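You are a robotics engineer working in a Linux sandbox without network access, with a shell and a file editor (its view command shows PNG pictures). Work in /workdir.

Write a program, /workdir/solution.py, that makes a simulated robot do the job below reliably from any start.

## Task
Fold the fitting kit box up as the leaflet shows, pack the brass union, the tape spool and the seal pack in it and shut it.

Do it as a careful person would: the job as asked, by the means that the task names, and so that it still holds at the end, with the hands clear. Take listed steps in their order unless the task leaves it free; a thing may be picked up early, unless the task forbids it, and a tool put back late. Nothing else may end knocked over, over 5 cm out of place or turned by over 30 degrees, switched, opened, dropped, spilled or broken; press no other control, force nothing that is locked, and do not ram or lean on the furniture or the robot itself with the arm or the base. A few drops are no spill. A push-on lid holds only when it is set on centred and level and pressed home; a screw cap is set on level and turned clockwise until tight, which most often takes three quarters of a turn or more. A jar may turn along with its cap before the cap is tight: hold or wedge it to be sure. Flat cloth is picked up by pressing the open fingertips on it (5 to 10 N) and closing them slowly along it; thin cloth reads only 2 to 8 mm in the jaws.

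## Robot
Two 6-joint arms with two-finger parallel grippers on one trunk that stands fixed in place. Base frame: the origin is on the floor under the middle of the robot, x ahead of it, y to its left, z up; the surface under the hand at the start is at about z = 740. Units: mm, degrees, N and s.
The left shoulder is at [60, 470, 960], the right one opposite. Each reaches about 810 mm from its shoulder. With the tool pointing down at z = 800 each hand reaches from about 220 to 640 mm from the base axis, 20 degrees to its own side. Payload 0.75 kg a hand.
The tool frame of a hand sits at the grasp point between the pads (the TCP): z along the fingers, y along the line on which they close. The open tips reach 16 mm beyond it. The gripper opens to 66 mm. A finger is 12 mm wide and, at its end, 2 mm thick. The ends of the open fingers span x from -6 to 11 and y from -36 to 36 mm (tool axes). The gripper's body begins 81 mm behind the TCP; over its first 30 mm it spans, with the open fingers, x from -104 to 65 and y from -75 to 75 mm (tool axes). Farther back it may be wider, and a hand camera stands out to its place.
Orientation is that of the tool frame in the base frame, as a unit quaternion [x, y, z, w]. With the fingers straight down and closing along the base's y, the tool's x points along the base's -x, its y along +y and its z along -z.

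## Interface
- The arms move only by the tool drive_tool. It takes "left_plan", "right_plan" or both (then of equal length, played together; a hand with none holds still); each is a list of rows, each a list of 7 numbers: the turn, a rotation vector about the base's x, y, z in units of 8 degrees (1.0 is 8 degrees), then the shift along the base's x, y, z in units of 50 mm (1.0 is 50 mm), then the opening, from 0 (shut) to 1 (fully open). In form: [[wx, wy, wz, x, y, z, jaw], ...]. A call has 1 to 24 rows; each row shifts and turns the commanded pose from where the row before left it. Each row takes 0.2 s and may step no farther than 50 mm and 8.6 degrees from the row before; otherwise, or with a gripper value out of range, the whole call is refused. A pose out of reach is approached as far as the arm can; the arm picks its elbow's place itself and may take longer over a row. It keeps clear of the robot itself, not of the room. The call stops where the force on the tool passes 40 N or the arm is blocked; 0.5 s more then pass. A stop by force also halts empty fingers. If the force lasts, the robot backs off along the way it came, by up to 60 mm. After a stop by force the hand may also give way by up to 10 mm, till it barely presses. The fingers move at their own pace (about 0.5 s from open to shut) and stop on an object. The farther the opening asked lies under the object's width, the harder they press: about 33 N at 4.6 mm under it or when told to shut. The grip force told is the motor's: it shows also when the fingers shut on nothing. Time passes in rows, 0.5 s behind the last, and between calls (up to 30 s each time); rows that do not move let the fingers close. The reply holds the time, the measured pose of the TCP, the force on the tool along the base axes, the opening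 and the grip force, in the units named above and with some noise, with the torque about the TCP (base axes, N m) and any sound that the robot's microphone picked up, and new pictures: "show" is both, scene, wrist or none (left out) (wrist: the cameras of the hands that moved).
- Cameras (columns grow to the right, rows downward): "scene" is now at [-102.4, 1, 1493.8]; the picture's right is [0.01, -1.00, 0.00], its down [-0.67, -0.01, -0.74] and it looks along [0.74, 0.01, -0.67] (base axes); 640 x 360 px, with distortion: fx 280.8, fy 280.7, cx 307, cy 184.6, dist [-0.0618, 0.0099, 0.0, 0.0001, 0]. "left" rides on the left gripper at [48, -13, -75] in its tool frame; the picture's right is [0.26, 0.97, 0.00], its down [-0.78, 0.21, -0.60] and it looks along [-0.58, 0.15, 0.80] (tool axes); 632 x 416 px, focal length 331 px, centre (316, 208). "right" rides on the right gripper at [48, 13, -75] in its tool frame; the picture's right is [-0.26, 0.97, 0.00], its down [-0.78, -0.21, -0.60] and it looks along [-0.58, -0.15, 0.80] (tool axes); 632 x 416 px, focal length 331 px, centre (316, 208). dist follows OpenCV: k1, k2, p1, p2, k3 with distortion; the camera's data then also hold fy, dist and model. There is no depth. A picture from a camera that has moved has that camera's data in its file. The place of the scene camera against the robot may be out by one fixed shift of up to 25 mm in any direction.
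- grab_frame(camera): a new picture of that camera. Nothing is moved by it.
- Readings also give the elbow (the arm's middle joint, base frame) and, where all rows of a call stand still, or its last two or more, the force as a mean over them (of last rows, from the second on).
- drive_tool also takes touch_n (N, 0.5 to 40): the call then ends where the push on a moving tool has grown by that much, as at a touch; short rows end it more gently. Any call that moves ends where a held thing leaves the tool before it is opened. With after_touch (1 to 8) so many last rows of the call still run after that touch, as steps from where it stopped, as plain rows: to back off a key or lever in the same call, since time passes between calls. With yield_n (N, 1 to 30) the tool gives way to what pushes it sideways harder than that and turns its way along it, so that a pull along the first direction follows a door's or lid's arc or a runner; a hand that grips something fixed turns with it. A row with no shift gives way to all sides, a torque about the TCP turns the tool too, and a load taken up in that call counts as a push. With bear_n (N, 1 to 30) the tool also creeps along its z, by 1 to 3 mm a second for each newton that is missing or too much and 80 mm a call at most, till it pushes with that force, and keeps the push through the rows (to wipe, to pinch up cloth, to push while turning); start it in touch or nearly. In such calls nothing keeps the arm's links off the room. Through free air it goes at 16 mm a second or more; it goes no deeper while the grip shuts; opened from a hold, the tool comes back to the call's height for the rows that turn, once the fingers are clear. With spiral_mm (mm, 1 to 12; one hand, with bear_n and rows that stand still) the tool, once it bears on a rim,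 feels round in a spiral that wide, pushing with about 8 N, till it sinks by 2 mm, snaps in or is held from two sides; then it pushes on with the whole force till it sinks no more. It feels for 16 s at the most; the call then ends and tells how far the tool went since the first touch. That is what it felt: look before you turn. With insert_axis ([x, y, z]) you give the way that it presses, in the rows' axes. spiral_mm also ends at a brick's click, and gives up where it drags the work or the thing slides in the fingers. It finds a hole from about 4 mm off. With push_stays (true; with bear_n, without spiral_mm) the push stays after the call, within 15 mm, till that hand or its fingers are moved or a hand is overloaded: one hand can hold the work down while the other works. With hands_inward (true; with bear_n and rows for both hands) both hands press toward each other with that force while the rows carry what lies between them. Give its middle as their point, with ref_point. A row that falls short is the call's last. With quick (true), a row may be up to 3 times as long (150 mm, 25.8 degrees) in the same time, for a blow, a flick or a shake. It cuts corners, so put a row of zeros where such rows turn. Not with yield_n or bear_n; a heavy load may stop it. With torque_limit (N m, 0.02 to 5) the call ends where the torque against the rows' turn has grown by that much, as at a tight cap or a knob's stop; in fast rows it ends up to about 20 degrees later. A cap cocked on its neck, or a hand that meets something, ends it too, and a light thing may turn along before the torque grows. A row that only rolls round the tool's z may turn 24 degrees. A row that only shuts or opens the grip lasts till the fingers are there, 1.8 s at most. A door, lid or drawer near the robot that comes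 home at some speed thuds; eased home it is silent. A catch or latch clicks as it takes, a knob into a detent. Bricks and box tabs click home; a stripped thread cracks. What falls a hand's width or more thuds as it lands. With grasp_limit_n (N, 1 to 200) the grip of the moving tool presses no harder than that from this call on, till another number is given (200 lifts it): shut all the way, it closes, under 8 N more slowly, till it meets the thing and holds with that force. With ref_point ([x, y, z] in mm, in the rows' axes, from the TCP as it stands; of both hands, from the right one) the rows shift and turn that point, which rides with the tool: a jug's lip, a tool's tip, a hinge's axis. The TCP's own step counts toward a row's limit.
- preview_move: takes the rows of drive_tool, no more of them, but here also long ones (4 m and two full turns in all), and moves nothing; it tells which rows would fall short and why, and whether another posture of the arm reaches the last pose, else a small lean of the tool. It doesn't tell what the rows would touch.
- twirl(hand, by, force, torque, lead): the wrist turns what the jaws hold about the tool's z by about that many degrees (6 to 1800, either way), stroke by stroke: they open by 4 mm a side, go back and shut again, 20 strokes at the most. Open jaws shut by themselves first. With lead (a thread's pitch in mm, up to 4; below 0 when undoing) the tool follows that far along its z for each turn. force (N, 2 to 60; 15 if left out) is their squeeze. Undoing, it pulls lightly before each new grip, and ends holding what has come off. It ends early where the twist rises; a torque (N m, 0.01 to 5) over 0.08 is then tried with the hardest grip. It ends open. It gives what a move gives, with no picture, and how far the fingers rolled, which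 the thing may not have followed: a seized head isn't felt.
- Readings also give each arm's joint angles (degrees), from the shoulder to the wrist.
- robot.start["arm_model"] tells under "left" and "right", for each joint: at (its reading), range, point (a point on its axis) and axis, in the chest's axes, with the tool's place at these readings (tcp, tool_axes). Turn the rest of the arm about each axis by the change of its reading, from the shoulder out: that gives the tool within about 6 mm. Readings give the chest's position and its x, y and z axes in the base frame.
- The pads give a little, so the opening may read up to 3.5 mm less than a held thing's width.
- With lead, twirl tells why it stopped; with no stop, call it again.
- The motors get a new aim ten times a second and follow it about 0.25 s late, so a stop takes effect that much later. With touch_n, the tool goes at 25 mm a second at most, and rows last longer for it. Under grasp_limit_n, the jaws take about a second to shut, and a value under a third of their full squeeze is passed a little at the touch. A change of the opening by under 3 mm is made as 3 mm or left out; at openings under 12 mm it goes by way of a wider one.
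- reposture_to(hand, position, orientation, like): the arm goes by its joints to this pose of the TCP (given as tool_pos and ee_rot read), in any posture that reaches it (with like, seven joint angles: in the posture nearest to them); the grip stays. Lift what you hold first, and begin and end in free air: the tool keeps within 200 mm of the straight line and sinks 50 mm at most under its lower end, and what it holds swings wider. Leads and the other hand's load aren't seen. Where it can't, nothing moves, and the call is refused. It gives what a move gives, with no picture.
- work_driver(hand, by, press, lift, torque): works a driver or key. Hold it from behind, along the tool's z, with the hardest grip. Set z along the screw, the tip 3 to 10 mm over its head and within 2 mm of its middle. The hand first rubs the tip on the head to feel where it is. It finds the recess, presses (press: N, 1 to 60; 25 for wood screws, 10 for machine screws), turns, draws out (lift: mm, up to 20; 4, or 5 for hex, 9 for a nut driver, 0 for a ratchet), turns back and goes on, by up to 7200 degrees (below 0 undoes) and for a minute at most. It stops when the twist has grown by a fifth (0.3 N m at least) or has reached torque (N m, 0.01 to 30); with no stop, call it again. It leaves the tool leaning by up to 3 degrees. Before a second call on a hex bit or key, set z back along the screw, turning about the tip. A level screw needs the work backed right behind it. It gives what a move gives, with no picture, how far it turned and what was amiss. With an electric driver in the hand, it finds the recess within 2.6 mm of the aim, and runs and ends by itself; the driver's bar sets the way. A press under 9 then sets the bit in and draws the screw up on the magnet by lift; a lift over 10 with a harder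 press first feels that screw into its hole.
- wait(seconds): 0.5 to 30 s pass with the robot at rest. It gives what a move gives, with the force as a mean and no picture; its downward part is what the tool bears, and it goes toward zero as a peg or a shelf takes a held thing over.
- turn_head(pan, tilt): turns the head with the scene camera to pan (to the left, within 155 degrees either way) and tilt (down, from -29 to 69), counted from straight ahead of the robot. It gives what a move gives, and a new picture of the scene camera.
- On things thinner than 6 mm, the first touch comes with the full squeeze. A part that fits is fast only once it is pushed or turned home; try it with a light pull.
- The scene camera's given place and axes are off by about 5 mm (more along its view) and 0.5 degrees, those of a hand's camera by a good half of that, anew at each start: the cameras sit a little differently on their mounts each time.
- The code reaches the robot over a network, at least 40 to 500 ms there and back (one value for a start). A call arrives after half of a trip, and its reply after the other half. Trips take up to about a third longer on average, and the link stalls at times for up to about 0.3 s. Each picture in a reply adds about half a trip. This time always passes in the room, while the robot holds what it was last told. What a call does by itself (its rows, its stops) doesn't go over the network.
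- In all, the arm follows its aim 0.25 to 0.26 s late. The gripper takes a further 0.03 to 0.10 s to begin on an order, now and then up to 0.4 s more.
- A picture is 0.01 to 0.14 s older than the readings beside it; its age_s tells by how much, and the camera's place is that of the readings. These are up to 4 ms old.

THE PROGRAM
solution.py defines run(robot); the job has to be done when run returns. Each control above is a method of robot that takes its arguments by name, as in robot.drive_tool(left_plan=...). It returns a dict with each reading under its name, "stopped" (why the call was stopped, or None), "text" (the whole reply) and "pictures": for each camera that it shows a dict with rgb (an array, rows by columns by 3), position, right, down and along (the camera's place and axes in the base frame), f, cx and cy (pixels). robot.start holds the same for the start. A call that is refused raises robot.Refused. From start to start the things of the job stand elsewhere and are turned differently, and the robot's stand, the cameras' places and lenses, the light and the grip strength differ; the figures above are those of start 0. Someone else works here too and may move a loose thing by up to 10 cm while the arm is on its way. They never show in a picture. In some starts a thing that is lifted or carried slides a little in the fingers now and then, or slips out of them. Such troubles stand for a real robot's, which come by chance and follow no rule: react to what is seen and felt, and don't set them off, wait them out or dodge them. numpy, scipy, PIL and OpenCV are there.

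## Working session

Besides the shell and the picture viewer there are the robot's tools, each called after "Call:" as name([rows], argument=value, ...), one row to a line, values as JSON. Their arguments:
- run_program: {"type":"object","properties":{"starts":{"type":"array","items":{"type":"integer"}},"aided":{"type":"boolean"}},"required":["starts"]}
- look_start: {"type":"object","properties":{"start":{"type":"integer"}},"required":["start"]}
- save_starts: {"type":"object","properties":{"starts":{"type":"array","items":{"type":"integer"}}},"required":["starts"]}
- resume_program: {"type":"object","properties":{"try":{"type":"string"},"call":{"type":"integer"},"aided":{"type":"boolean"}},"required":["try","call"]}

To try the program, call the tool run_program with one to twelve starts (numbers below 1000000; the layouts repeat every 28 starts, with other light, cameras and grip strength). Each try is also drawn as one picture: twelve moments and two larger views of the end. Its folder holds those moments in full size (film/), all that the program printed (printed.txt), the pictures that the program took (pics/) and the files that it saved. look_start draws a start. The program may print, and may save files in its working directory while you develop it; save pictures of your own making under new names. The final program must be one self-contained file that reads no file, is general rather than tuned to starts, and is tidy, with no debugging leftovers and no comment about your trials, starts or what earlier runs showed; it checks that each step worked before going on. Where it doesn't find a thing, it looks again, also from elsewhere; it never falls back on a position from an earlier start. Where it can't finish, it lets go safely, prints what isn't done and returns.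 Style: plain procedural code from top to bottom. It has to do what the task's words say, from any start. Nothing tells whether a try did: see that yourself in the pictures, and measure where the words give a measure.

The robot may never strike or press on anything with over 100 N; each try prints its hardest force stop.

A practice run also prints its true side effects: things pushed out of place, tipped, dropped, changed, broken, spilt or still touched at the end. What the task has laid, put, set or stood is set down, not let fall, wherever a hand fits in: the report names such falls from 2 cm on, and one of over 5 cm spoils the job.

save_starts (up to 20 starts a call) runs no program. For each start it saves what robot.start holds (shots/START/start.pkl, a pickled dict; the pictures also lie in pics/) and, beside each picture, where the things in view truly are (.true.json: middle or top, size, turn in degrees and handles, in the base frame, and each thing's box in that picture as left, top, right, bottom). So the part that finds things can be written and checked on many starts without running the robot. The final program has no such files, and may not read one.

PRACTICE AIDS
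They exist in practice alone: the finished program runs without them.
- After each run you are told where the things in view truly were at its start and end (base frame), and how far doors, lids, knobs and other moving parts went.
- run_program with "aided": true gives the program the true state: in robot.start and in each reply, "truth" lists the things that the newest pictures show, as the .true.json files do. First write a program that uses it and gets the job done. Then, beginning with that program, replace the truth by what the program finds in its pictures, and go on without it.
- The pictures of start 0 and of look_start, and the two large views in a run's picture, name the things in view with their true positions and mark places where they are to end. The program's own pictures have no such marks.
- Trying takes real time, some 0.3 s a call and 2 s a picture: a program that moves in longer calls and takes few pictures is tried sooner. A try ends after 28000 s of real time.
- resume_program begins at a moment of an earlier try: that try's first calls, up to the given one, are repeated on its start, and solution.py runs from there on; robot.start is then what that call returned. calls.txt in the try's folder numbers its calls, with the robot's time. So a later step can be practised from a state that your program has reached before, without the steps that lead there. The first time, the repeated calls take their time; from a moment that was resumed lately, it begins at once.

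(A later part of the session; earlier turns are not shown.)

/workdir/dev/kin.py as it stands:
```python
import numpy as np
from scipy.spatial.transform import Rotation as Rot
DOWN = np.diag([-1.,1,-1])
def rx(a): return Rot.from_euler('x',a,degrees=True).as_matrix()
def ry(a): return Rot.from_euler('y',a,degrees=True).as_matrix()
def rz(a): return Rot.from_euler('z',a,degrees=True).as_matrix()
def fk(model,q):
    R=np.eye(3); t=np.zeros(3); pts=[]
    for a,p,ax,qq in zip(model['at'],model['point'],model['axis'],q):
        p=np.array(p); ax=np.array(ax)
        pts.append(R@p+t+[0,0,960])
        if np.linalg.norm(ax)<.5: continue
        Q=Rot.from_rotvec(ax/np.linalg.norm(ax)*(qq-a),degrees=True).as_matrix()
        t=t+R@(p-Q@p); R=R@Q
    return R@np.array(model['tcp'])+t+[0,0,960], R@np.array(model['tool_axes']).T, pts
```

```bash
cd /workdir; head -5 runs/004_start13/printed.txt; ls runs/004_start13/pics | grep png | tr '\n' ' '; cat > dev/mont.py <<'EOF'
import sys,cv2,numpy as np,os
out=sys.argv[1]; cols=int(sys.argv[2]); fs=sys.argv[3:]
ims=[]
for f in fs:
    im=cv2.imread(f)
    if 'left' in os.path.basename(f) or 'right' in os.path.basename(f): im=im[::-1,::-1].copy()
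    c=np.zeros((416,640,3),np.uint8)
    s=min(640/im.shape[1],416/im.shape[0])
    if s<1: im=cv2.resize(im,None,fx=s,fy=s,interpolation=cv2.INTER_AREA)
    c[:im.shape[0],:im.shape[1]]=im[:416,:640]
    cv2.putText(c,os.path.basename(f)[:-4],(4,16),0,.55,(0,0,255),2); ims.append(c)
while len(ims)%cols: ims.append(ims[0]*0)
cv2.imwrite(out,np.vstack([np.hstack(ims[i:i+cols]) for i in range(0,len(ims),cols)]))
EOF
python3 dev/mont.py tmp/a.png 3 $(ls runs/004_start13/pics/*.png | tail -n +4 | head -8) $(ls runs/004_start13/pics/*.png | tail -n 8| grep -v right | tail -7)
```

```text
right [ 330. -330. 1000.] [-0.1  3.5  1.6] [0.2 0.2 0.1] [6.6, 4.8, 2.0] None 2.0
left [430. 130. 900.] [-9.1  2.   2.3] [-0.7 -0.5  2.4] [-13.2, 9.9, -0.7] None 4.2
left [430.  60. 900.] [-8.1 72.4  3. ] [-0.7 -0.4  2.4] [-10.4, 9.4, 0.1] None 5.3
left [400. 100. 900.] [-8.2 73.6 -2.7] [-0.7  2.3  2.7] [9.0, -8.7, -1.8] None 8.0
left [400. 100. 850.] [-10.5  74.   -2. ] [-0.6  2.4  1.9] [7.6, -8.0, -2.9] None 9.7
000_left.png 000_right.png 000_scene.png 002_left.png 003_left.png 005_left.png 006_left.png 028_right.png 029_right.png 030_right.png 032_right.png 035_left.png 036_right.png 038_left.png 040_left.png 043_left.png 044_scene.png 046_left.png 047_scene.png 
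```

View /workdir/tmp/a.png

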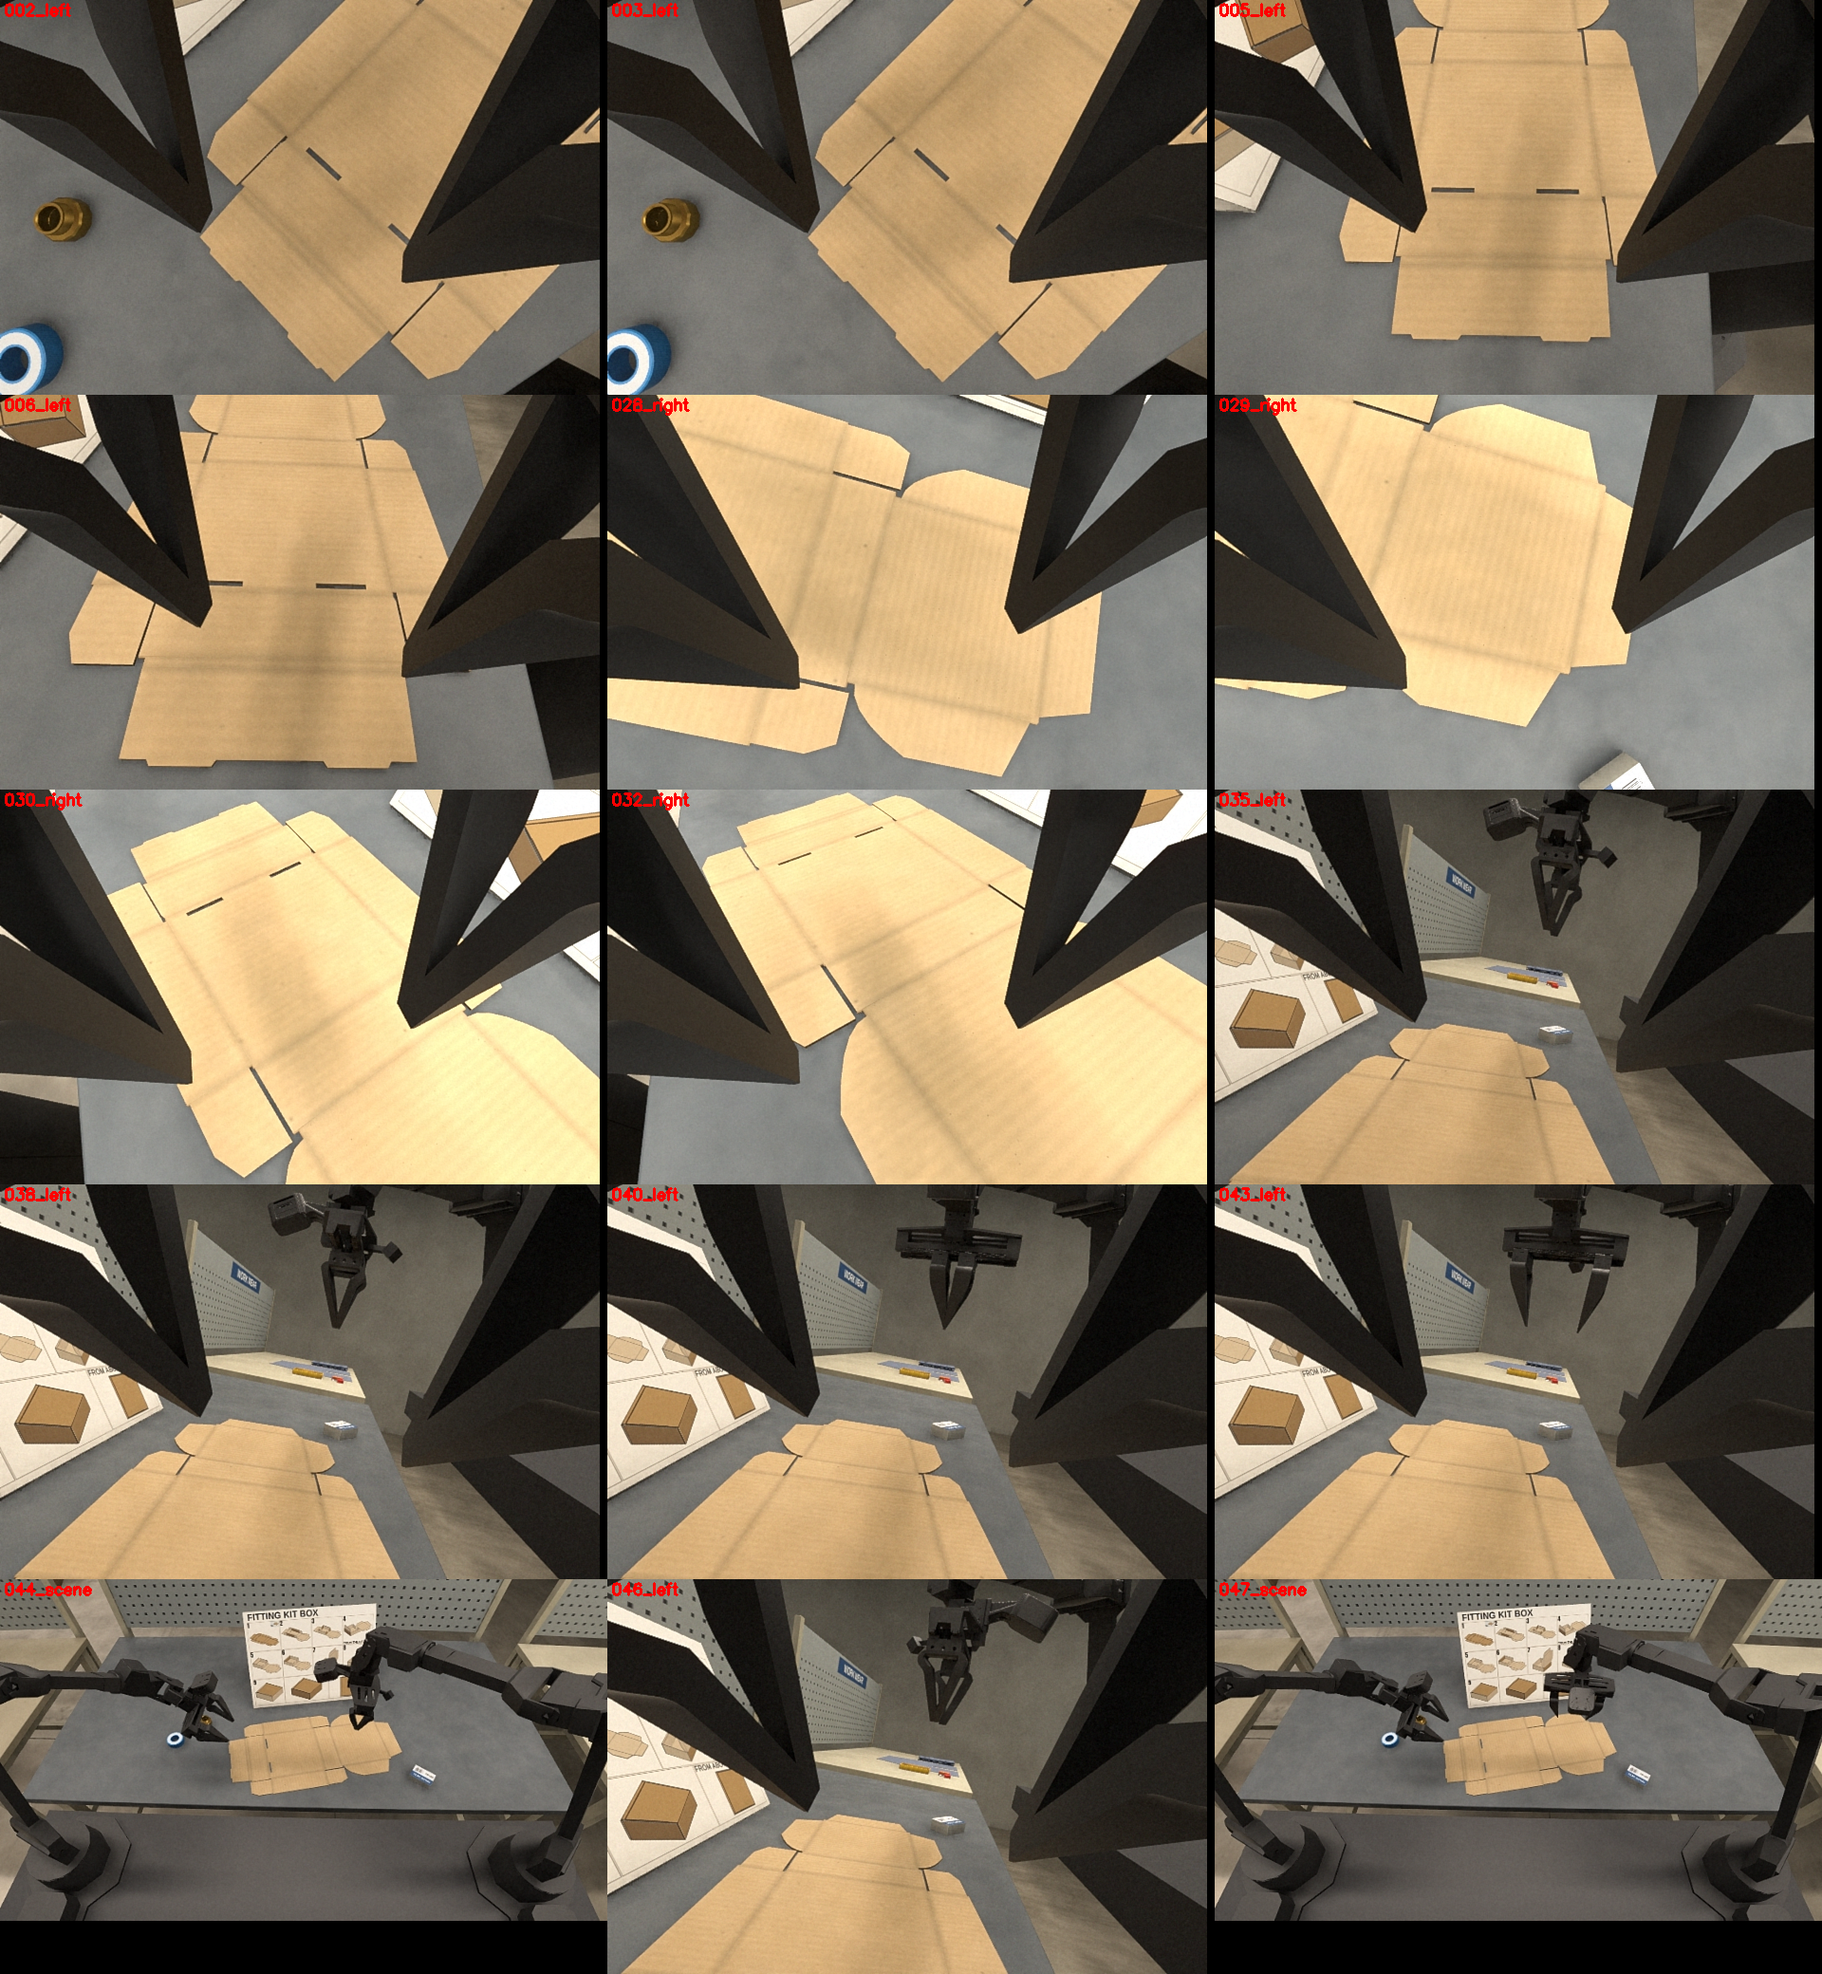

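```bash
cd /workdir; cat > dev/rect.py <<'EOF'
import cv2,json,numpy as np,sys
sys.path.insert(0,'dev')
from kin import *
def load(f):
    j=json.load(open(f+'.json')); im=cv2.imread(f+'.png')
    return im,np.array(j['position']),np.array([j['right'],j['down'],j['along']]).T,j
Rb=rz(-168.3); tb=np.array([434,18,743.])
S=2.5
outs=[]
for n in ['005_left','028_right','030_right']:
    im,t,R,j=load('runs/004_start13/pics/'+n)
    ys=np.arange(-220,360,1/S); xs=np.arange(-160,160,1/S)
    X,Y=np.meshgrid(xs,ys); P=np.stack([X,Y,0*X],-1)@Rb.T+tb
    c=(P-t)@R
    o=cv2.remap(im,(c[...,0]/c[...,2]*331.4+316).astype('f4'),(c[...,1]/c[...,2]*331.4+208).astype('f4'),cv2.INTER_CUBIC)
    for y in (-139.4,-132.6,-81.6,81.6,132.6,285.6): cv2.line(o,(0,int((y+220)*S)),(800,int((y+220)*S)),(0,0,255),1)
    for x in (-81.6,81.6): cv2.line(o,(int((x+160)*S),0),(int((x+160)*S),2000),(0,0,255),1)
    outs.append(o)
cv2.imwrite('tmp/a.png',cv2.resize(np.hstack(outs),None,fx=.6,fy=.6,interpolation=cv2.INTER_AREA))
EOF
python3 dev/rect.py
```

```text
(no output)
```

View /workdir/tmp/a.png

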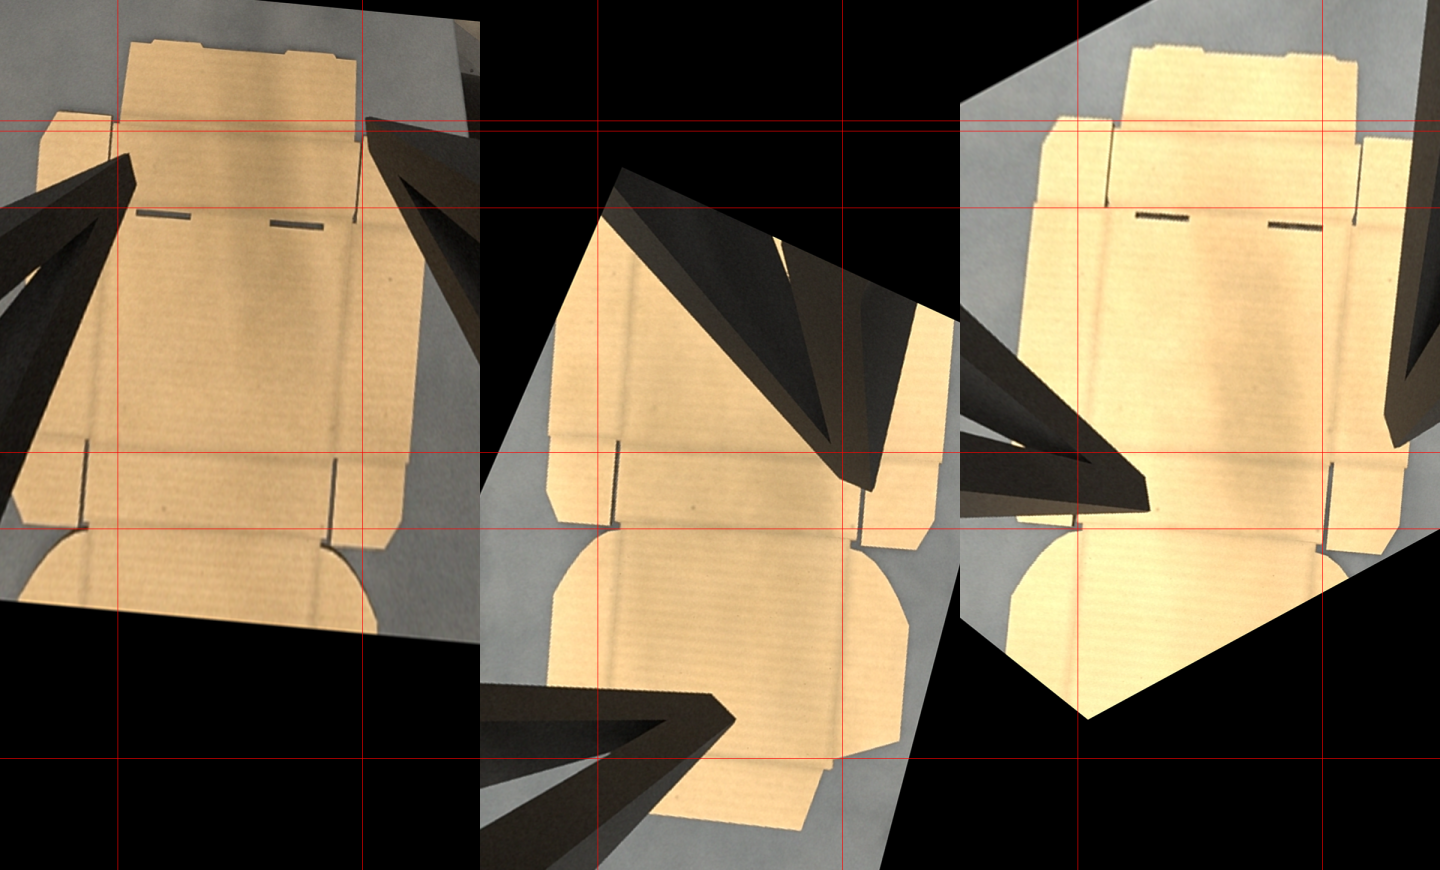

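```bash
cd /workdir; cat > dev/fitoutline.py <<'EOF'
import cv2,json,numpy as np,sys
sys.path.insert(0,'dev')
from kin import *
from scipy.optimize import least_squares
from scipy.ndimage import map_coordinates
def load(f):
    j=json.load(open(f+'.json')); im=cv2.imread(f+'.png')
    return im,np.array(j['position']),np.array([j['right'],j['down'],j['along']]).T,j
Rb=rz(-168.3); tb=np.array([434,18,743.])
V=np.array([(0,-187),(27,-187),(29,-190.5),(60,-190.5),(62,-187),(75.5,-187),(77,-133),(81,-133),(81,-81),(83,-79),(83,-137),(121,-137),(131,-122),(131,-78),(133,-78),(133,78),(131,78),(131,121),(121,136),(84,136),(84,78),(81,81),(81,132.6),(77,132.6),(77,137),(90,141),(103,152),(112,167),(118,185),(118,270),(77,283),(77,286),(71,286),(60,328),(0,328)],float)
SL=np.array([(27,-76.5),(27,-72.5),(63,-72.5),(63,-76.5),(27,-76.5)],float)
CRE=[((-70,-81.6),(70,-81.6)),((-70,81.6),(70,81.6)),((-70,132.6),(70,132.6)),((-65,285.6),(65,285.6)),((81.6,-70),(81.6,70)),((-81.6,-70),(-81.6,70)),((77,145),(77,275)),((-77,145),(-77,275)),((90,78.1),(125,78.1)),((-90,78.1),(-125,78.1)),((90,-78.1),(125,-78.1)),((-90,-78.1),(-125,-78.1))]
P0=np.vstack([V,SL[:4]]); nv=len(V)
segs=[(i,i+1) for i in range(nv-1)]+[(nv+i,nv+(i+1)%4) for i in range(4)]
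S=[]
for a,b in segs:
    L=np.linalg.norm(P0[a]-P0[b]); n=max(int(L/3),1)
    for t in (np.arange(n)+1)/(n+1):
        for m in (1,-1): S.append((a,b,t,m))
S=np.array(S); A=S[:,0].astype(int); B=S[:,1].astype(int); T=S[:,2:3]; M=np.c_[S[:,3],np.ones(len(S))]
def pts(P):
    p=(P[A]*(1-T)+P[B]*T); d=P[B]-P[A]; n=np.c_[d[:,1],-d[:,0]]; n/=np.linalg.norm(n,axis=1)[:,None]
    return p*M,n*M
CP=[];CN=[]
for a,b in CRE:
    a=np.array(a);b=np.array(b);d=(b-a)/np.linalg.norm(b-a)
    for t in np.linspace(0,1,int(np.linalg.norm(b-a)/6)): CP.append(a+(b-a)*t); CN.append([d[1],-d[0]])
CP=np.array(CP);CN=np.array(CN)
names=['002_left','005_left','006_left','028_right','029_right','030_right','032_right']
views=[]
for n in names:
    im,t,R,j=load('runs/004_start13/pics/'+n)
    f=im.astype('f4'); views.append((im,Rb.T@(t-tb),Rb.T@R,f[...,2],cv2.GaussianBlur(f[...,0]+f[...,1],(0,0),1.5)))
def proj(v,x,p):
    R=Rot.from_rotvec(x[:3]).as_matrix()@v[2]; c=(np.c_[p,np.zeros(len(p))]-v[1]-x[3:])@R
    return c[:,:2]/c[:,2:]*331.4+[315.5,207.5]
X=np.zeros((len(views),6)); P=P0.copy()
# coarse: maximise overlap
for k,v in enumerate(views):
    f=v[0].astype('f4'); card=((f[...,2]-f[...,0])/(f[...,2]+f[...,0]+20)>.1)&(f[...,2]>110); fing=cv2.dilate((f.max(2)<62).astype('u1'),np.ones((5,5)))>0
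    fing=cv2.morphologyEx(fing.astype('u1'),cv2.MORPH_OPEN,np.ones((11,11)))>0
    views[k]=v+(fing,)
    sd=cv2.distanceTransform((~card).astype('u1'),2,5)-cv2.distanceTransform((card|fing).astype('u1'),2,5)
    p,n=pts(P); keep=(A<nv)&~np.isin(A,[7,8,9,19,20,21,22,23])
    def res(x):
        u=proj(v,x,p[keep]); ok=(u>3).all(1)&(u<[628,412]).all(1)
        ok&=map_coordinates(fing.astype('f4'),u.T[::-1],order=0)<.5
        return np.r_[map_coordinates(sd,u.T[::-1],order=1)*ok,x[:3]*100,x[3:]*.3]
    X[k]=least_squares(res,X[k],loss='soft_l1',f_scale=3,x_scale=[.01]*3+[3]*3,diff_step=None,jac='3-point').x
for it,rng in enumerate([7,5,4,3,3,2.5,2.5]):
    obs=[]
    for k,v in enumerate(views):
        o=[]
        for kind,(p,n) in enumerate((pts(P),(CP,CN))):
            u=proj(v,X[k],p); tn=proj(v,X[k],p+np.c_[-n[:,1],n[:,0]])-u; un=np.c_[tn[:,1],-tn[:,0]]; un/=np.linalg.norm(un,axis=1)[:,None]
            un*=np.sign(((proj(v,X[k],p+n)-u)*un).sum(1))[:,None]
            s=np.arange(-rng,rng+.1,.25); q=u[:,None]+un[:,None]*s[None,:,None]
            sm=lambda im,q: map_coordinates(im,[q[...,1],q[...,0]],order=1)
            if kind==0: g=sm(v[3],q-un[:,None]*.7)-sm(v[3],q+un[:,None]*.7); th=25
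            else: g=sm(v[4],q-un[:,None]*4)+sm(v[4],q+un[:,None]*4)-2*sm(v[4],q); th=12
            ok=(u>9).all(1)&(u<[622,406]).all(1)&(sm(v[5].astype('f4'),q).max(1)<.1)&(g.max(1)>th)
            o.append((ok,u+un*s[g.argmax(1)][:,None],un))
        obs.append(o)
    def res(z):
        Pz=P0+z[42:].reshape(-1,2) if it>0 else P0; r=[]
        for k,v in enumerate(views):
            for kind,p in enumerate((pts(Pz)[0],CP)):
                ok,u,un=obs[k][kind]; r.append(((proj(v,z[6*k:6*k+6],p[ok])-u[ok])*un[ok]).sum(1)*(1 if kind==0 else .6))
        return np.concatenate(r+[z[42:]*.15])
    s=least_squares(res,np.r_[X.ravel(),(P-P0).ravel()],loss='cauchy',f_scale=.7,x_scale='jac',max_nfev=15)
    X=s.x[:42].reshape(-1,6); P=P0+s.x[42:].reshape(-1,2); print(it,np.median(abs(s.fun)))
print(np.round(P,1).tolist())
for n,x in zip(names,X): print(n,np.round(Rb@np.degrees(x[:3]),2),np.round(Rb@x[3:],1))
outs=[]
for k in (1,3,4):
    v=views[k]; Sx=2
    xs=np.arange(-150,150,1/Sx); ys=np.arange(-200,340,1/Sx); G=np.stack(np.meshgrid(xs,ys),-1); u=proj(v,X[k],G.reshape(-1,2)).reshape(G.shape).astype('f4')
    o=cv2.remap(v[0],u[...,0],u[...,1],cv2.INTER_CUBIC)
    for a,b in segs: cv2.line(o,*[tuple(np.round((P[i]*[-1,1]+[150,200])*Sx*16).astype(int).tolist()) for i in (a,b)],(0,0,255),1,cv2.LINE_AA,4)
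    outs.append(o)
cv2.imwrite('tmp/a.png',np.hstack(outs))
EOF
time python3 dev/fitoutline.py
```

```text
0 0.5535647082898596
1 0.2695424505955589
2 0.1633874186732307
3 0.16658298657169374
4 0.19241255192716145
5 0.1855980673616253
6 0.2074937961674246
[[0.0, -188.6], [27.3, -188.7], [29.3, -191.6], [60.4, -191.6], [62.4, -188.7], [76.0, -188.6], [79.2, -133.6], [83.3, -133.6], [83.0, -79.7], [84.8, -77.7], [84.8, -138.4], [120.7, -138.3], [131.0, -118.1], [130.8, -79.0], [132.7, -79.0], [132.8, 78.9], [130.8, 78.8], [131.0, 116.4], [120.9, 136.7], [84.8, 136.9], [84.7, 77.6], [81.8, 80.6], [81.8, 133.7], [77.9, 133.8], [77.5, 139.0], [87.3, 141.0], [99.5, 151.2], [110.8, 167.5], [120.3, 186.3], [120.4, 262.8], [77.7, 279.7], [78.7, 286.2], [72.5, 286.8], [60.8, 329.2], [-0.0, 329.2], [26.6, -77.3], [26.6, -72.9], [63.1, -73.0], [63.1, -77.3]]
002_left [-1.17  1.28 -3.98] [0.5 4.1 2.7]
005_left [ 0.11  0.44 -4.66] [4.  3.8 1.7]
006_left [ 0.1  -0.35 -4.76] [3.6 4.2 0.8]
028_right [ 0.01 -2.47 -4.64] [-3.4  4.9 -1.4]
029_right [-1.04 -1.74 -4.65] [-3.9  4.4 -6. ]
030_right [ 0.88 -0.88 -5.27] [-6.5  5.1 -4.4]
032_right [ 0.7  -0.23 -5.61] [-6.   6.2 -4. ]
real	0m23.363s
user	0m29.931s
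sys	0m0.551s
```

View /workdir/tmp/a.png

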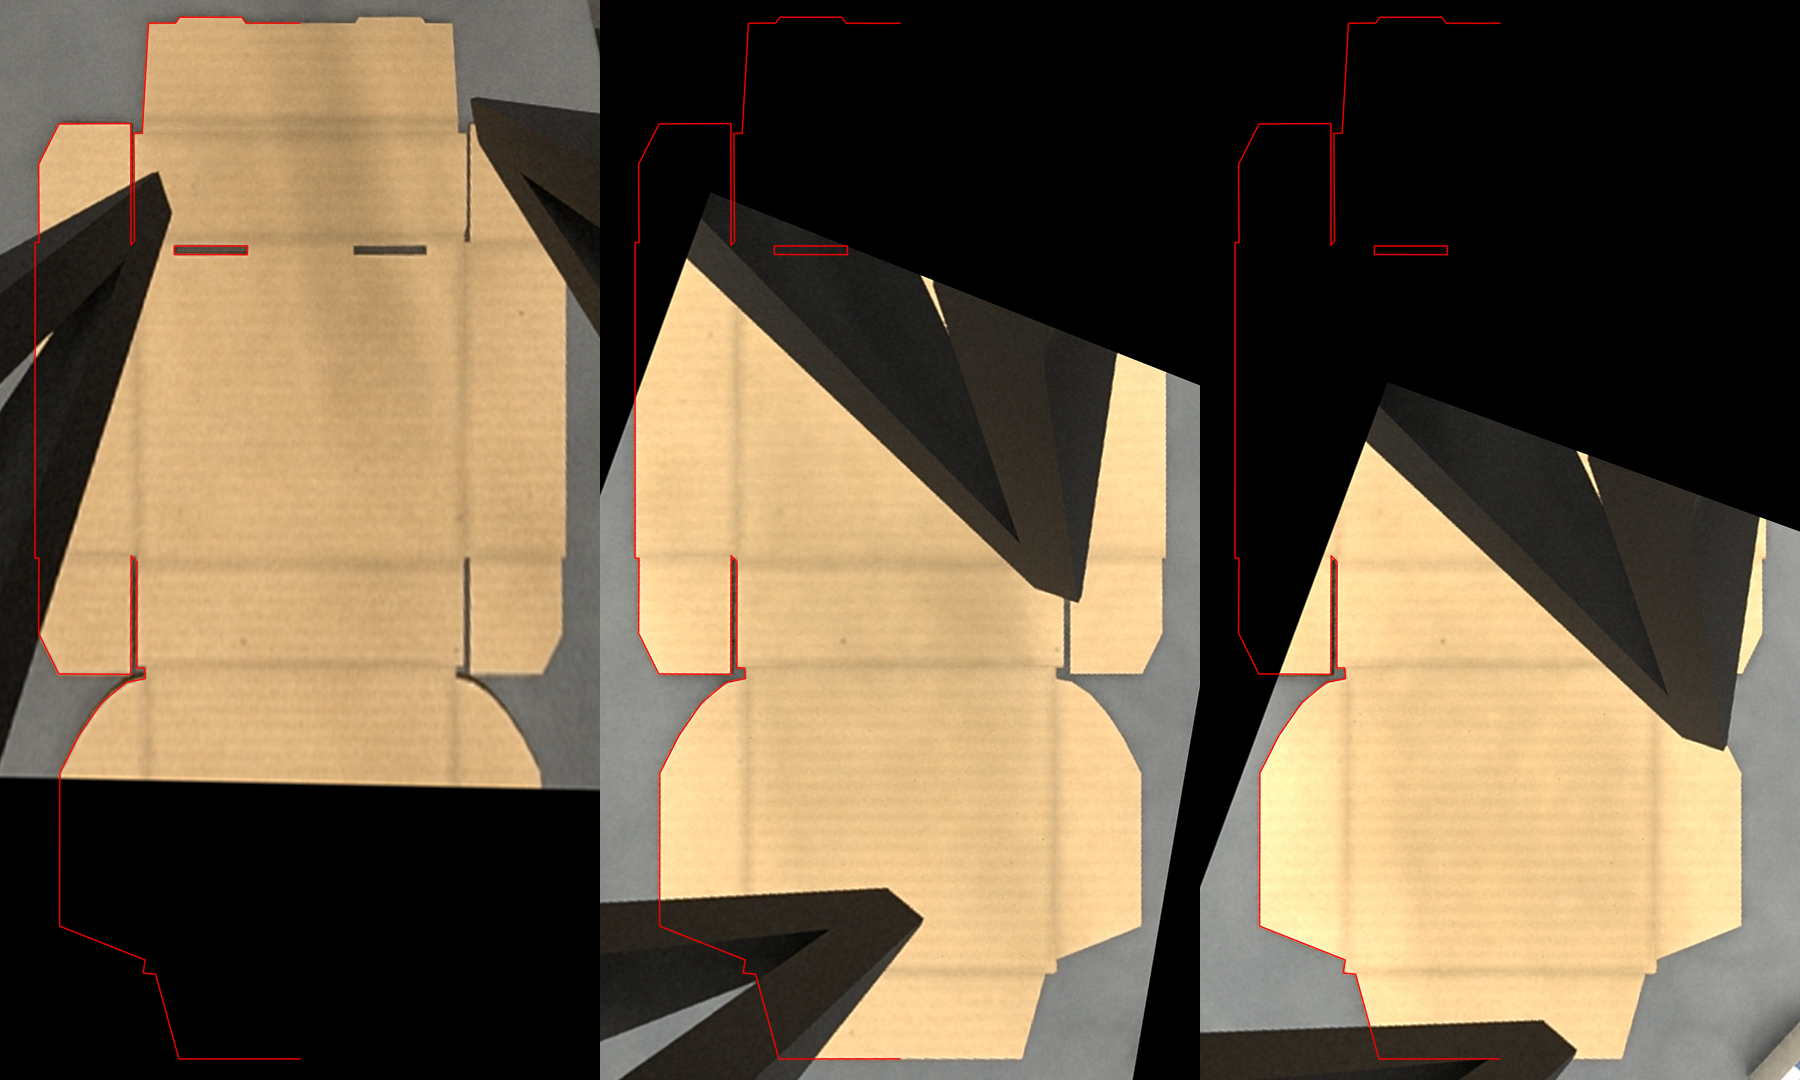

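```bash
cd /workdir; cat > dev/kin.py <<'EOF'
import numpy as np
from scipy.spatial.transform import Rotation as Rot
DOWN = np.diag([-1.,1,-1])
SIDE={'left':1,'right':-1}
def rx(a):
    c,s=np.cos(np.radians(a)),np.sin(np.radians(a)); return np.array([[1,0,0],[0,c,-s],[0,s,c]])
def ry(a):
    c,s=np.cos(np.radians(a)),np.sin(np.radians(a)); return np.array([[c,0,s],[0,1,0],[-s,0,c]])
def rz(a):
    c,s=np.cos(np.radians(a)),np.sin(np.radians(a)); return np.array([[c,-s,0],[s,c,0],[0,0,1]])
UP=np.hypot(300,60); KN=np.degrees(np.arctan2(60,300)); FORE=300.; HAND=199.7
LIM=np.array([[-175,175],[-104,70],[2,178],[-175,175],[-105,126],[-175,175]])
def fk(h,q,full=False):
    s=SIDE[h]; sh=np.array([60,470*s,960.]); A=rz(-s*q[0]); B=A@ry(q[1]); el=sh+B@[60,0,300]
    C=B@ry(q[2]); wr=el+C[:,2]*FORE; D=C@rz(-s*q[3]); E=D@ry(q[4]); R=E@rz(-s*q[5]); p=wr+R[:,2]*HAND
    if full: return p,R,np.array([sh,sh,el,el,wr,wr]),np.array([-s*A[:,2],A[:,1],A[:,1],-s*C[:,2],D[:,1],-s*R[:,2]])
    return p,R
def jac(h,q):
    p,R,P,A=fk(h,q,True); return np.vstack([np.cross(A,p-P).T,A.T])
def ik(h,p,R,near=None):
    s=SIDE[h]; w=np.asarray(p)-R[:,2]*HAND-[60,470*s,960]; az=np.degrees(np.arctan2(w[1],w[0])); r=np.hypot(w[0],w[1]); d=np.hypot(r,w[2])
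    if d>UP+FORE-.01: return None
    a=np.degrees(np.arccos((UP**2+d*d-FORE**2)/(2*UP*d))); b=np.degrees(np.arccos((UP**2+FORE**2-d*d)/(2*UP*FORE)))
    q1=np.degrees(np.arctan2(r,w[2]))-a-KN; q2=180-b+KN
    M=(rz(az)@ry(q1+q2)).T@R; q4=np.degrees(np.arccos(np.clip(M[2,2],-1,1)))
    q3=np.degrees(np.arctan2(M[1,2],M[0,2])); q5=np.degrees(np.arctan2(M[2,1],-M[2,0]))
    wrap=lambda x:(x+180)%360-180
    sols=[np.array([-s*az,q1,q2,-s*q3,q4,-s*q5]),np.array([-s*az,q1,q2,wrap(-s*q3+180),-q4,wrap(-s*q5+180)])]
    if near is None: return sols[0]
    return min(sols,key=lambda q:np.abs(q-near).sum())
def joints(r,h): return np.array(r[h+'_joint angles'])[[0,1,3,4,5,6]]
def pose(r,h): return np.array(r[h+'_tool_pos']), Rot.from_quat(r[h+'_ee_rot']).as_matrix()
EOF
cat > tmp/t.py <<'EOF'
import sys,pickle; sys.path.insert(0,'dev')
from kin import *
L=pickle.load(open('runs/004_start13/log.pkl','rb'))
print(L[-1].keys(), L[-1]['text'])
for r in L[:30:3]:
  for h in SIDE:
    q=joints(r,h); p,R=fk(h,q); p1,R1=pose(r,h)
    print(h,q,np.round(p-p1,1),np.round(Rot.from_matrix(R@R1.T).as_rotvec(degrees=True),2),np.round(ik(h,p1,R1,q)-q,2))
EOF
python3 tmp/t.py | cut -c1-900
cat dev/kin.py > solution.py; cat >> solution.py <<'EOF'
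import pickle
def run(robot):
    r=robot.start; log=[]; rng=np.random.default_rng(1)
    T={x['name']:x for x in r['truth']}; b=T['fitting kit box']; Rb=rz(b['yaw']); tb=np.array(b['centre'])
    cmd={h:joints(r,h) for h in SIDE}
    def goq(h,q,show='none',extra=0,step=8):
        q0=cmd[h]; n=1
        while True:
            P=[fk(h,q0+(q-q0)*t) for t in np.linspace(0,1,n+1)]
            rows=[[*(Rot.from_matrix(b[1]@a[1].T).as_rotvec(degrees=True)/8),*((b[0]-a[0])/50),1] for a,b in zip(P,P[1:])]
            A=np.array(rows)
            if np.linalg.norm(A[:,:3],axis=1).max()<=step/8 and np.linalg.norm(A[:,3:6],axis=1).max()<=step/9: break
            n+=1
        rows+=[[0]*6+[1]]*extra
        for i in range(0,len(rows),24):
            r=robot.drive_tool(**{h+'_plan':rows[i:i+24]},show=show if i+24>=len(rows) else 'none')
        cmd[h]=q; log.append((h,q0,q,r)); 
        if r['stopped']: print(r['stopped'])
        return r
    park={h:ik(h,[300,380*SIDE[h],1000],DOWN) for h in SIDE}
    for h in SIDE: goq(h,park[h])
    log.append(('scene',None,None,robot.grab_frame(camera='scene')))
    for h in SIDE:
        s=SIDE[h]; n=0; Q=[]
        while len(Q)<22:
            p=np.array([rng.uniform(300,520),s*rng.uniform(-80,250),rng.uniform(800,930)])
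            R=rz(-s*rng.uniform(-20,130))@ry(-rng.uniform(-10,50))@DOWN@rz(rng.uniform(-100,100))
            q=ik(h,p,R)
            if q is None or (q<LIM[:,0]+8).any() or (q>LIM[:,1]-8).any() or q[2]<28 or q[4]<20: continue
            cam=p+R@[48,-13*s,-75]; al=R@[-.58,.15*s,.8]
            if al[2]>-.55: continue
            g=Rb.T@(cam+al*(743-cam[2])/al[2]-tb)
            if abs(g[0])>60 or not -120<g[1]<230: continue
            if min((p+R@[x,y,-81])[2] for x in(-104,65) for y in(-75,75))<800: continue
            Q.append(q)
        while Q:
            i=int(np.argmin([np.abs(q-cmd[h]).max() for q in Q])); q=Q.pop(i)
            goq(h,q,'wrist',2)
            if len(Q)%2==0: goq(h,q+rng.uniform(-3,3,6),'wrist',2)
        goq(h,park[h])
    pickle.dump((robot.start,log),open('log.pkl','wb'))
EOF
```

```text
dict_keys(['stopped', 'text', 'taken', 'pictures']) taken
left [50.   6.  83.3  0.  91.6 49.8] [ 0.  -0.3  0.2] [0.   0.01 0.03] [-0.03 -0.06  0.11 -0.01 -0.06 -0.06]
right [ 27.8  -8.9 111.2   0.3  77.7  27.6] [0.3 0.1 0.5] [ 0.03 -0.09  0.02] [-0.    0.02  0.06  0.02  0.01  0.01]
left [ 43.9  27.8  82.4  -4.9  78.4 -42.3] [ 0.4 -0.1 -0.3] [ 0.12  0.1  -0.06] [ 0.02 -0.18  0.23  0.02 -0.2   0.09]
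right [ 27.5  -9.  111.5   0.7  77.6  27.2] [ 0.   0.6 -0. ] [0.1  0.17 0.15] [ 0.02 -0.13  0.12 -0.18 -0.11  0.2 ]
left [ 40.7  27.1  93.3   2.8  61.3 -48.8] [ 0.5  0.1 -0.3] [ 0.08 -0.04 -0.15] [ 0.01 -0.09  0.09  0.1  -0.03  0.11]
right [ 27.4  -9.1 111.6   0.7  77.6  27.2] [0.  0.2 0.1] [0.1  0.17 0.05] [ 0.08 -0.08  0.1  -0.18 -0.13  0.17]
left [ 40.2  27.1  91.9   2.8  62.1 -49.2] [ 0.4 -0.  -0.1] [ 0.06 -0.08  0.07] [-0.01 -0.04  0.06  0.11  0.01 -0.13]
right [ 27.4  -9.1 111.6   0.7  77.6  27.2] [0.3 0.4 0.2] [0.1  0.17 0.05] [ 0.08 -0.14  0.19 -0.18 -0.15  0.16]
left [ 39.8  28.   90.5   2.8  62.6 -49.6] [ 0.4  0.1 -0.4] [0.03 0.08 0.05] [ 0.06 -0.13  0.14 -0.03 -0.09  0.02]
right [ 27.4  -9.1 111.6   0.7  77.6  27.2] [0.4 0.6 0.2] [0.1  0.17 0.05] [ 0.05 -0.18  0.22 -0.18 -0.15  0.14]
left [ 39.8  28.6  90.3   2.8  62.  -49.8] [ 0.2 -0.4 -0.2] [ 0.15  0.   -0.13] [-0.07 -0.15  0.23  0.13 -0.17 -0.01]
right [ 27.4  -9.2 111.7   0.7  77.6  27.2] [-0.1  0.4  0.2] [0.1  0.17 0.05] [ 0.03 -0.09  0.13 -0.18 -0.15  0.12]
left [ 39.7  29.1  90.3   2.8  61.1 -49.8] [0.8 0.1 0.1] [ 0.07  0.01 -0.  ] [ 0.05 -0.11  0.2   0.06 -0.15  0.02]
right [ 27.4  -9.2 111.7   0.7  77.6  27.2] [0.  0.5 0.2] [0.1  0.17 0.05] [ 0.03 -0.11  0.16 -0.18 -0.15  0.11]
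left [ 13.2 -12.2 114.2   0.8  77.   14.2] [0.  0.1 0.3] [0.04 0.02 0.03] [ 0.01 -0.01  0.06  0.03 -0.08 -0.03]
right [ 27.3  -9.2 111.7   0.7  77.6  27.2] [0.3 0.1 0. ] [-0.01  0.17 -0.05] [ 0.06 -0.15  0.16 -0.07 -0.17  0.02]
left [ 13.1 -12.4 114.2   0.8  77.   14.3] [ 0.5 -0.   0.2] [-0.01  0.05 -0.  ] [ 0.03 -0.12  0.15 -0.02 -0.08  0.04]
right [ 48.8  38.2  65.   -4.3  86.2 -38.8] [-0.1  0.4  0.1] [0.05 0.1  0.02] [-0.   -0.07  0.15 -0.11 -0.1   0.05]
left [  22.5   14.6  115.8   62.1   50.5 -107.5] [ 0.4  0.2 -0.4] [ 0.08  0.06 -0.05] [ 0.03 -0.11  0.13  0.15 -0.07 -0.09]
right [44.6 23.1 78.4 -0.3 77.5 45.9] [ 0.1  0.1 -0.1] [0.05 0.12 0.02] [ 0.05 -0.07  0.1  -0.12 -0.08  0.1 ]
```

Call:
run_program(starts=[13,4], aided=true)

```text
start 13: the program ran to its end; ended at 155 s after 73 calls; force stops 0; side effects: none; picture: runs/005_start13/film.png
truly, at the start (base frame, mm): fitting kit box middle [434.0, 18.0, 741.0], turned -168.0 degrees; brass union middle [547.0, 306.0, 752.0], turned -64.0 degrees; fitting kit box inside top [435.0, 16.0, 743.0], turned -168.0 degrees; tape spool middle [466.0, 386.0, 749.0], turned 74.0 degrees; seal pack middle [347.0, -353.0, 751.0], turned 55.0 degrees; fitting kit box right back ear middle [351.0, -109.0, 741.0], turned to 0.0 degrees (shut 90.0, open 0.0); fitting kit box right front ear middle [308.0, 101.0, 741.0], turned to -0.0 degrees (shut 90.0, open 0.0); fitting kit box right lid wing middle [383.0, -210.0, 741.0], turned to 0.0 degrees (shut 90.0, open 0.0); fitting kit box inner wall middle [401.0, 179.0, 741.0], turned to -0.0 degrees (shut 90.0, open 0.0); fitting kit box wall top middle [407.0, 151.0, 741.0], turned to -0.0 degrees (shut 90.0, open 0.0); fitting kit box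 right side middle [329.0, -4.0, 741.0], turned to -0.0 degrees (shut 90.0, open 0.0); fitting kit box front wall middle [412.0, 123.0, 741.0], turned to -0.0 degrees (shut 90.0, open 0.0); fitting kit box back wall middle [456.0, -87.0, 741.0], turned to -0.0 degrees (shut 90.0, open 0.0); fitting kit box lid middle [477.0, -187.0, 741.0], turned to 0.0 degrees (shut 90.0, open 0.0); fitting kit box left front ear middle [517.0, 145.0, 741.0], turned to -0.0 degrees (shut 90.0, open 0.0); fitting kit box lid flap middle [497.0, -283.0, 741.0], turned to 0.0 degrees (shut 90.0, open 0.0)
truly, at the end (base frame, mm): fitting kit box middle [434.0, 18.0, 741.0], turned -168.0 degrees; brass union middle [547.0, 306.0, 752.0], turned -64.0 degrees; fitting kit box inside top [435.0, 16.0, 743.0], turned -168.0 degrees; tape spool middle [466.0, 386.0, 749.0], turned 74.0 degrees; seal pack middle [347.0, -353.0, 751.0], turned 55.0 degrees; fitting kit box right lid wing middle [383.0, -210.0, 741.0], turned to 0.0 degrees (shut 90.0, open 0.0); fitting kit box lid flap middle [497.0, -283.0, 741.0], turned to 0.0 degrees (shut 90.0, open 0.0); fitting kit box inner wall middle [401.0, 179.0, 741.0], turned to -0.0 degrees (shut 90.0, open 0.0); fitting kit box wall top middle [407.0, 151.0, 741.0], turned to -0.0 degrees (shut 90.0, open 0.0); fitting kit box lid middle [477.0, -187.0, 741.0], turned to 0.0 degrees (shut 90.0, open 0.0); fitting kit box right back ear middle [351.0, -109.0, 741.0], turned to 0.0 degrees (shut 90.0, open 0.0); fitting kit box right front ear middle [308.0, 101.0, 741.0], turned to -0.0 degrees (shut 90.0, open 0.0); fitting kit box front wall middle [412.0, 123.0, 741.0], turned to -0.0 degrees (shut 90.0, open 0.0); fitting kit box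 left front ear middle [517.0, 145.0, 741.0], turned to -0.0 degrees (shut 90.0, open 0.0); fitting kit box back wall middle [456.0, -87.0, 741.0], turned to -0.0 degrees (shut 90.0, open 0.0); fitting kit box left lid wing middle [572.0, -171.0, 741.0], turned to 0.0 degrees (shut 90.0, open 0.0)
truly, parts that move: fitting kit box right back ear turns from 90 (shut) to 0 (open) degrees: 0 at the start, 0 to 0 on the way, 0 at the end; fitting kit box right front ear turns from 90 (shut) to 0 (open) degrees: -0 at the start, -0 to -0 on the way, -0 at the end; fitting kit box right lid wing turns from 90 (shut) to 0 (open) degrees: 0 at the start, 0 to 0 on the way, 0 at the end; fitting kit box inner wall turns from 90 (shut) to 0 (open) degrees: -0 at the start, -0 to -0 on the way, -0 at the end; fitting kit box wall top turns from 90 (shut) to 0 (open) degrees: -0 at the start, -0 to -0 on the way, -0 at the end; fitting kit box right side turns from 90 (shut) to 0 (open) degrees: -0 at the start, -0 to -0 on the way, -0 at the end; fitting kit box front wall turns from 90 (shut) to 0 (open) degrees: -0 at the start, -0 to -0 on the way, -0 at the end; fitting kit box back wall turns from 90 (shut) to 0 (open) degrees: -0 at the start, -0 to -0 on the way, -0 at the end

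start 4: the program ran to its end; ended at 162 s after 75 calls; force stops 0; side effects: none; picture: runs/005_start4/film.png
truly, at the start (base frame, mm): fitting kit box middle [398.0, 68.0, 741.0], turned -176.0 degrees; brass union middle [304.0, 326.0, 752.0], turned -125.0 degrees; fitting kit box inside top [398.0, 66.0, 743.0], turned -176.0 degrees; tape spool middle [521.0, 303.0, 749.0], turned -133.0 degrees; seal pack middle [315.0, -339.0, 751.0], turned 154.0 degrees; fitting kit box inner wall middle [387.0, 232.0, 741.0], turned to -0.0 degrees (shut 90.0, open 0.0); fitting kit box wall top middle [389.0, 204.0, 741.0], turned to -0.0 degrees (shut 90.0, open 0.0); fitting kit box front wall middle [391.0, 175.0, 741.0], turned to -0.0 degrees (shut 90.0, open 0.0); fitting kit box right back ear middle [299.0, -46.0, 741.0], turned to 0.0 degrees (shut 90.0, open 0.0); fitting kit box left front ear middle [498.0, 183.0, 741.0], turned to -0.0 degrees (shut 90.0, open 0.0); fitting kit box right lid wing middle [316.0, -151.0, 741.0], turned to 0.0 degrees (shut 90.0, open 0.0); fitting kit box right front ear middle [284.0, 168.0, 741.0], turned to -0.0 degrees (shut 90.0, open 0.0); fitting kit box right side middle [291.0, 60.0, 741.0], turned to -0.0 degrees (shut 90.0, open 0.0); fitting kit box back wall middle [406.0, -39.0, 741.0], turned to -0.0 degrees (shut 90.0, open 0.0); fitting kit box lid middle [413.0, -141.0, 741.0], turned to 0.0 degrees (shut 90.0, open 0.0); fitting kit box lid flap middle [419.0, -238.0, 741.0], turned to 0.0 degrees (shut 90.0, open 0.0)
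truly, at the end (base frame, mm): fitting kit box middle [398.0, 68.0, 741.0], turned -176.0 degrees; brass union middle [304.0, 326.0, 752.0], turned -125.0 degrees; fitting kit box inside top [398.0, 66.0, 743.0], turned -176.0 degrees; tape spool middle [521.0, 303.0, 749.0], turned -133.0 degrees; seal pack middle [315.0, -339.0, 751.0], turned 154.0 degrees; fitting kit box inner wall middle [387.0, 232.0, 741.0], turned to -0.0 degrees (shut 90.0, open 0.0); fitting kit box lid flap middle [419.0, -238.0, 741.0], turned to 0.0 degrees (shut 90.0, open 0.0); fitting kit box wall top middle [389.0, 204.0, 741.0], turned to -0.0 degrees (shut 90.0, open 0.0); fitting kit box right front ear middle [284.0, 168.0, 741.0], turned to -0.0 degrees (shut 90.0, open 0.0); fitting kit box front wall middle [391.0, 175.0, 741.0], turned to -0.0 degrees (shut 90.0, open 0.0); fitting kit box right lid wing middle [316.0, -151.0, 741.0], turned to 0.0 degrees (shut 90.0, open 0.0); fitting kit box lid middle [413.0, -141.0, 741.0], turned to 0.0 degrees (shut 90.0, open 0.0); fitting kit box left front ear middle [498.0, 183.0, 741.0], turned to -0.0 degrees (shut 90.0, open 0.0); fitting kit box right side middle [291.0, 60.0, 741.0], turned to -0.0 degrees (shut 90.0, open 0.0); fitting kit box left lid wing middle [509.0, -137.0, 741.0], turned to 0.0 degrees (shut 90.0, open 0.0); fitting kit box right back ear middle [299.0, -46.0, 741.0], turned to 0.0 degrees (shut 90.0, open 0.0)
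truly, parts that move: fitting kit box inner wall turns from 90 (shut) to 0 (open) degrees: -0 at the start, -0 to -0 on the way, -0 at the end; fitting kit box wall top turns from 90 (shut) to 0 (open) degrees: -0 at the start, -0 to -0 on the way, -0 at the end; fitting kit box front wall turns from 90 (shut) to 0 (open) degrees: -0 at the start, -0 to -0 on the way, -0 at the end; fitting kit box right back ear turns from 90 (shut) to 0 (open) degrees: 0 at the start, 0 to 0 on the way, 0 at the end; fitting kit box left front ear turns from 90 (shut) to 0 (open) degrees: -0 at the start, -0 to -0 on the way, -0 at the end; fitting kit box right lid wing turns from 90 (shut) to 0 (open) degrees: 0 at the start, 0 to 0 on the way, 0 at the end; fitting kit box right front ear turns from 90 (shut) to 0 (open) degrees: -0 at the start, -0 to -0 on the way, -0 at the end; fitting kit box right side turns from 90 (shut) to 0 (open) degrees: -0 at the start, -0 to -0 on the way, -0 at the end
```

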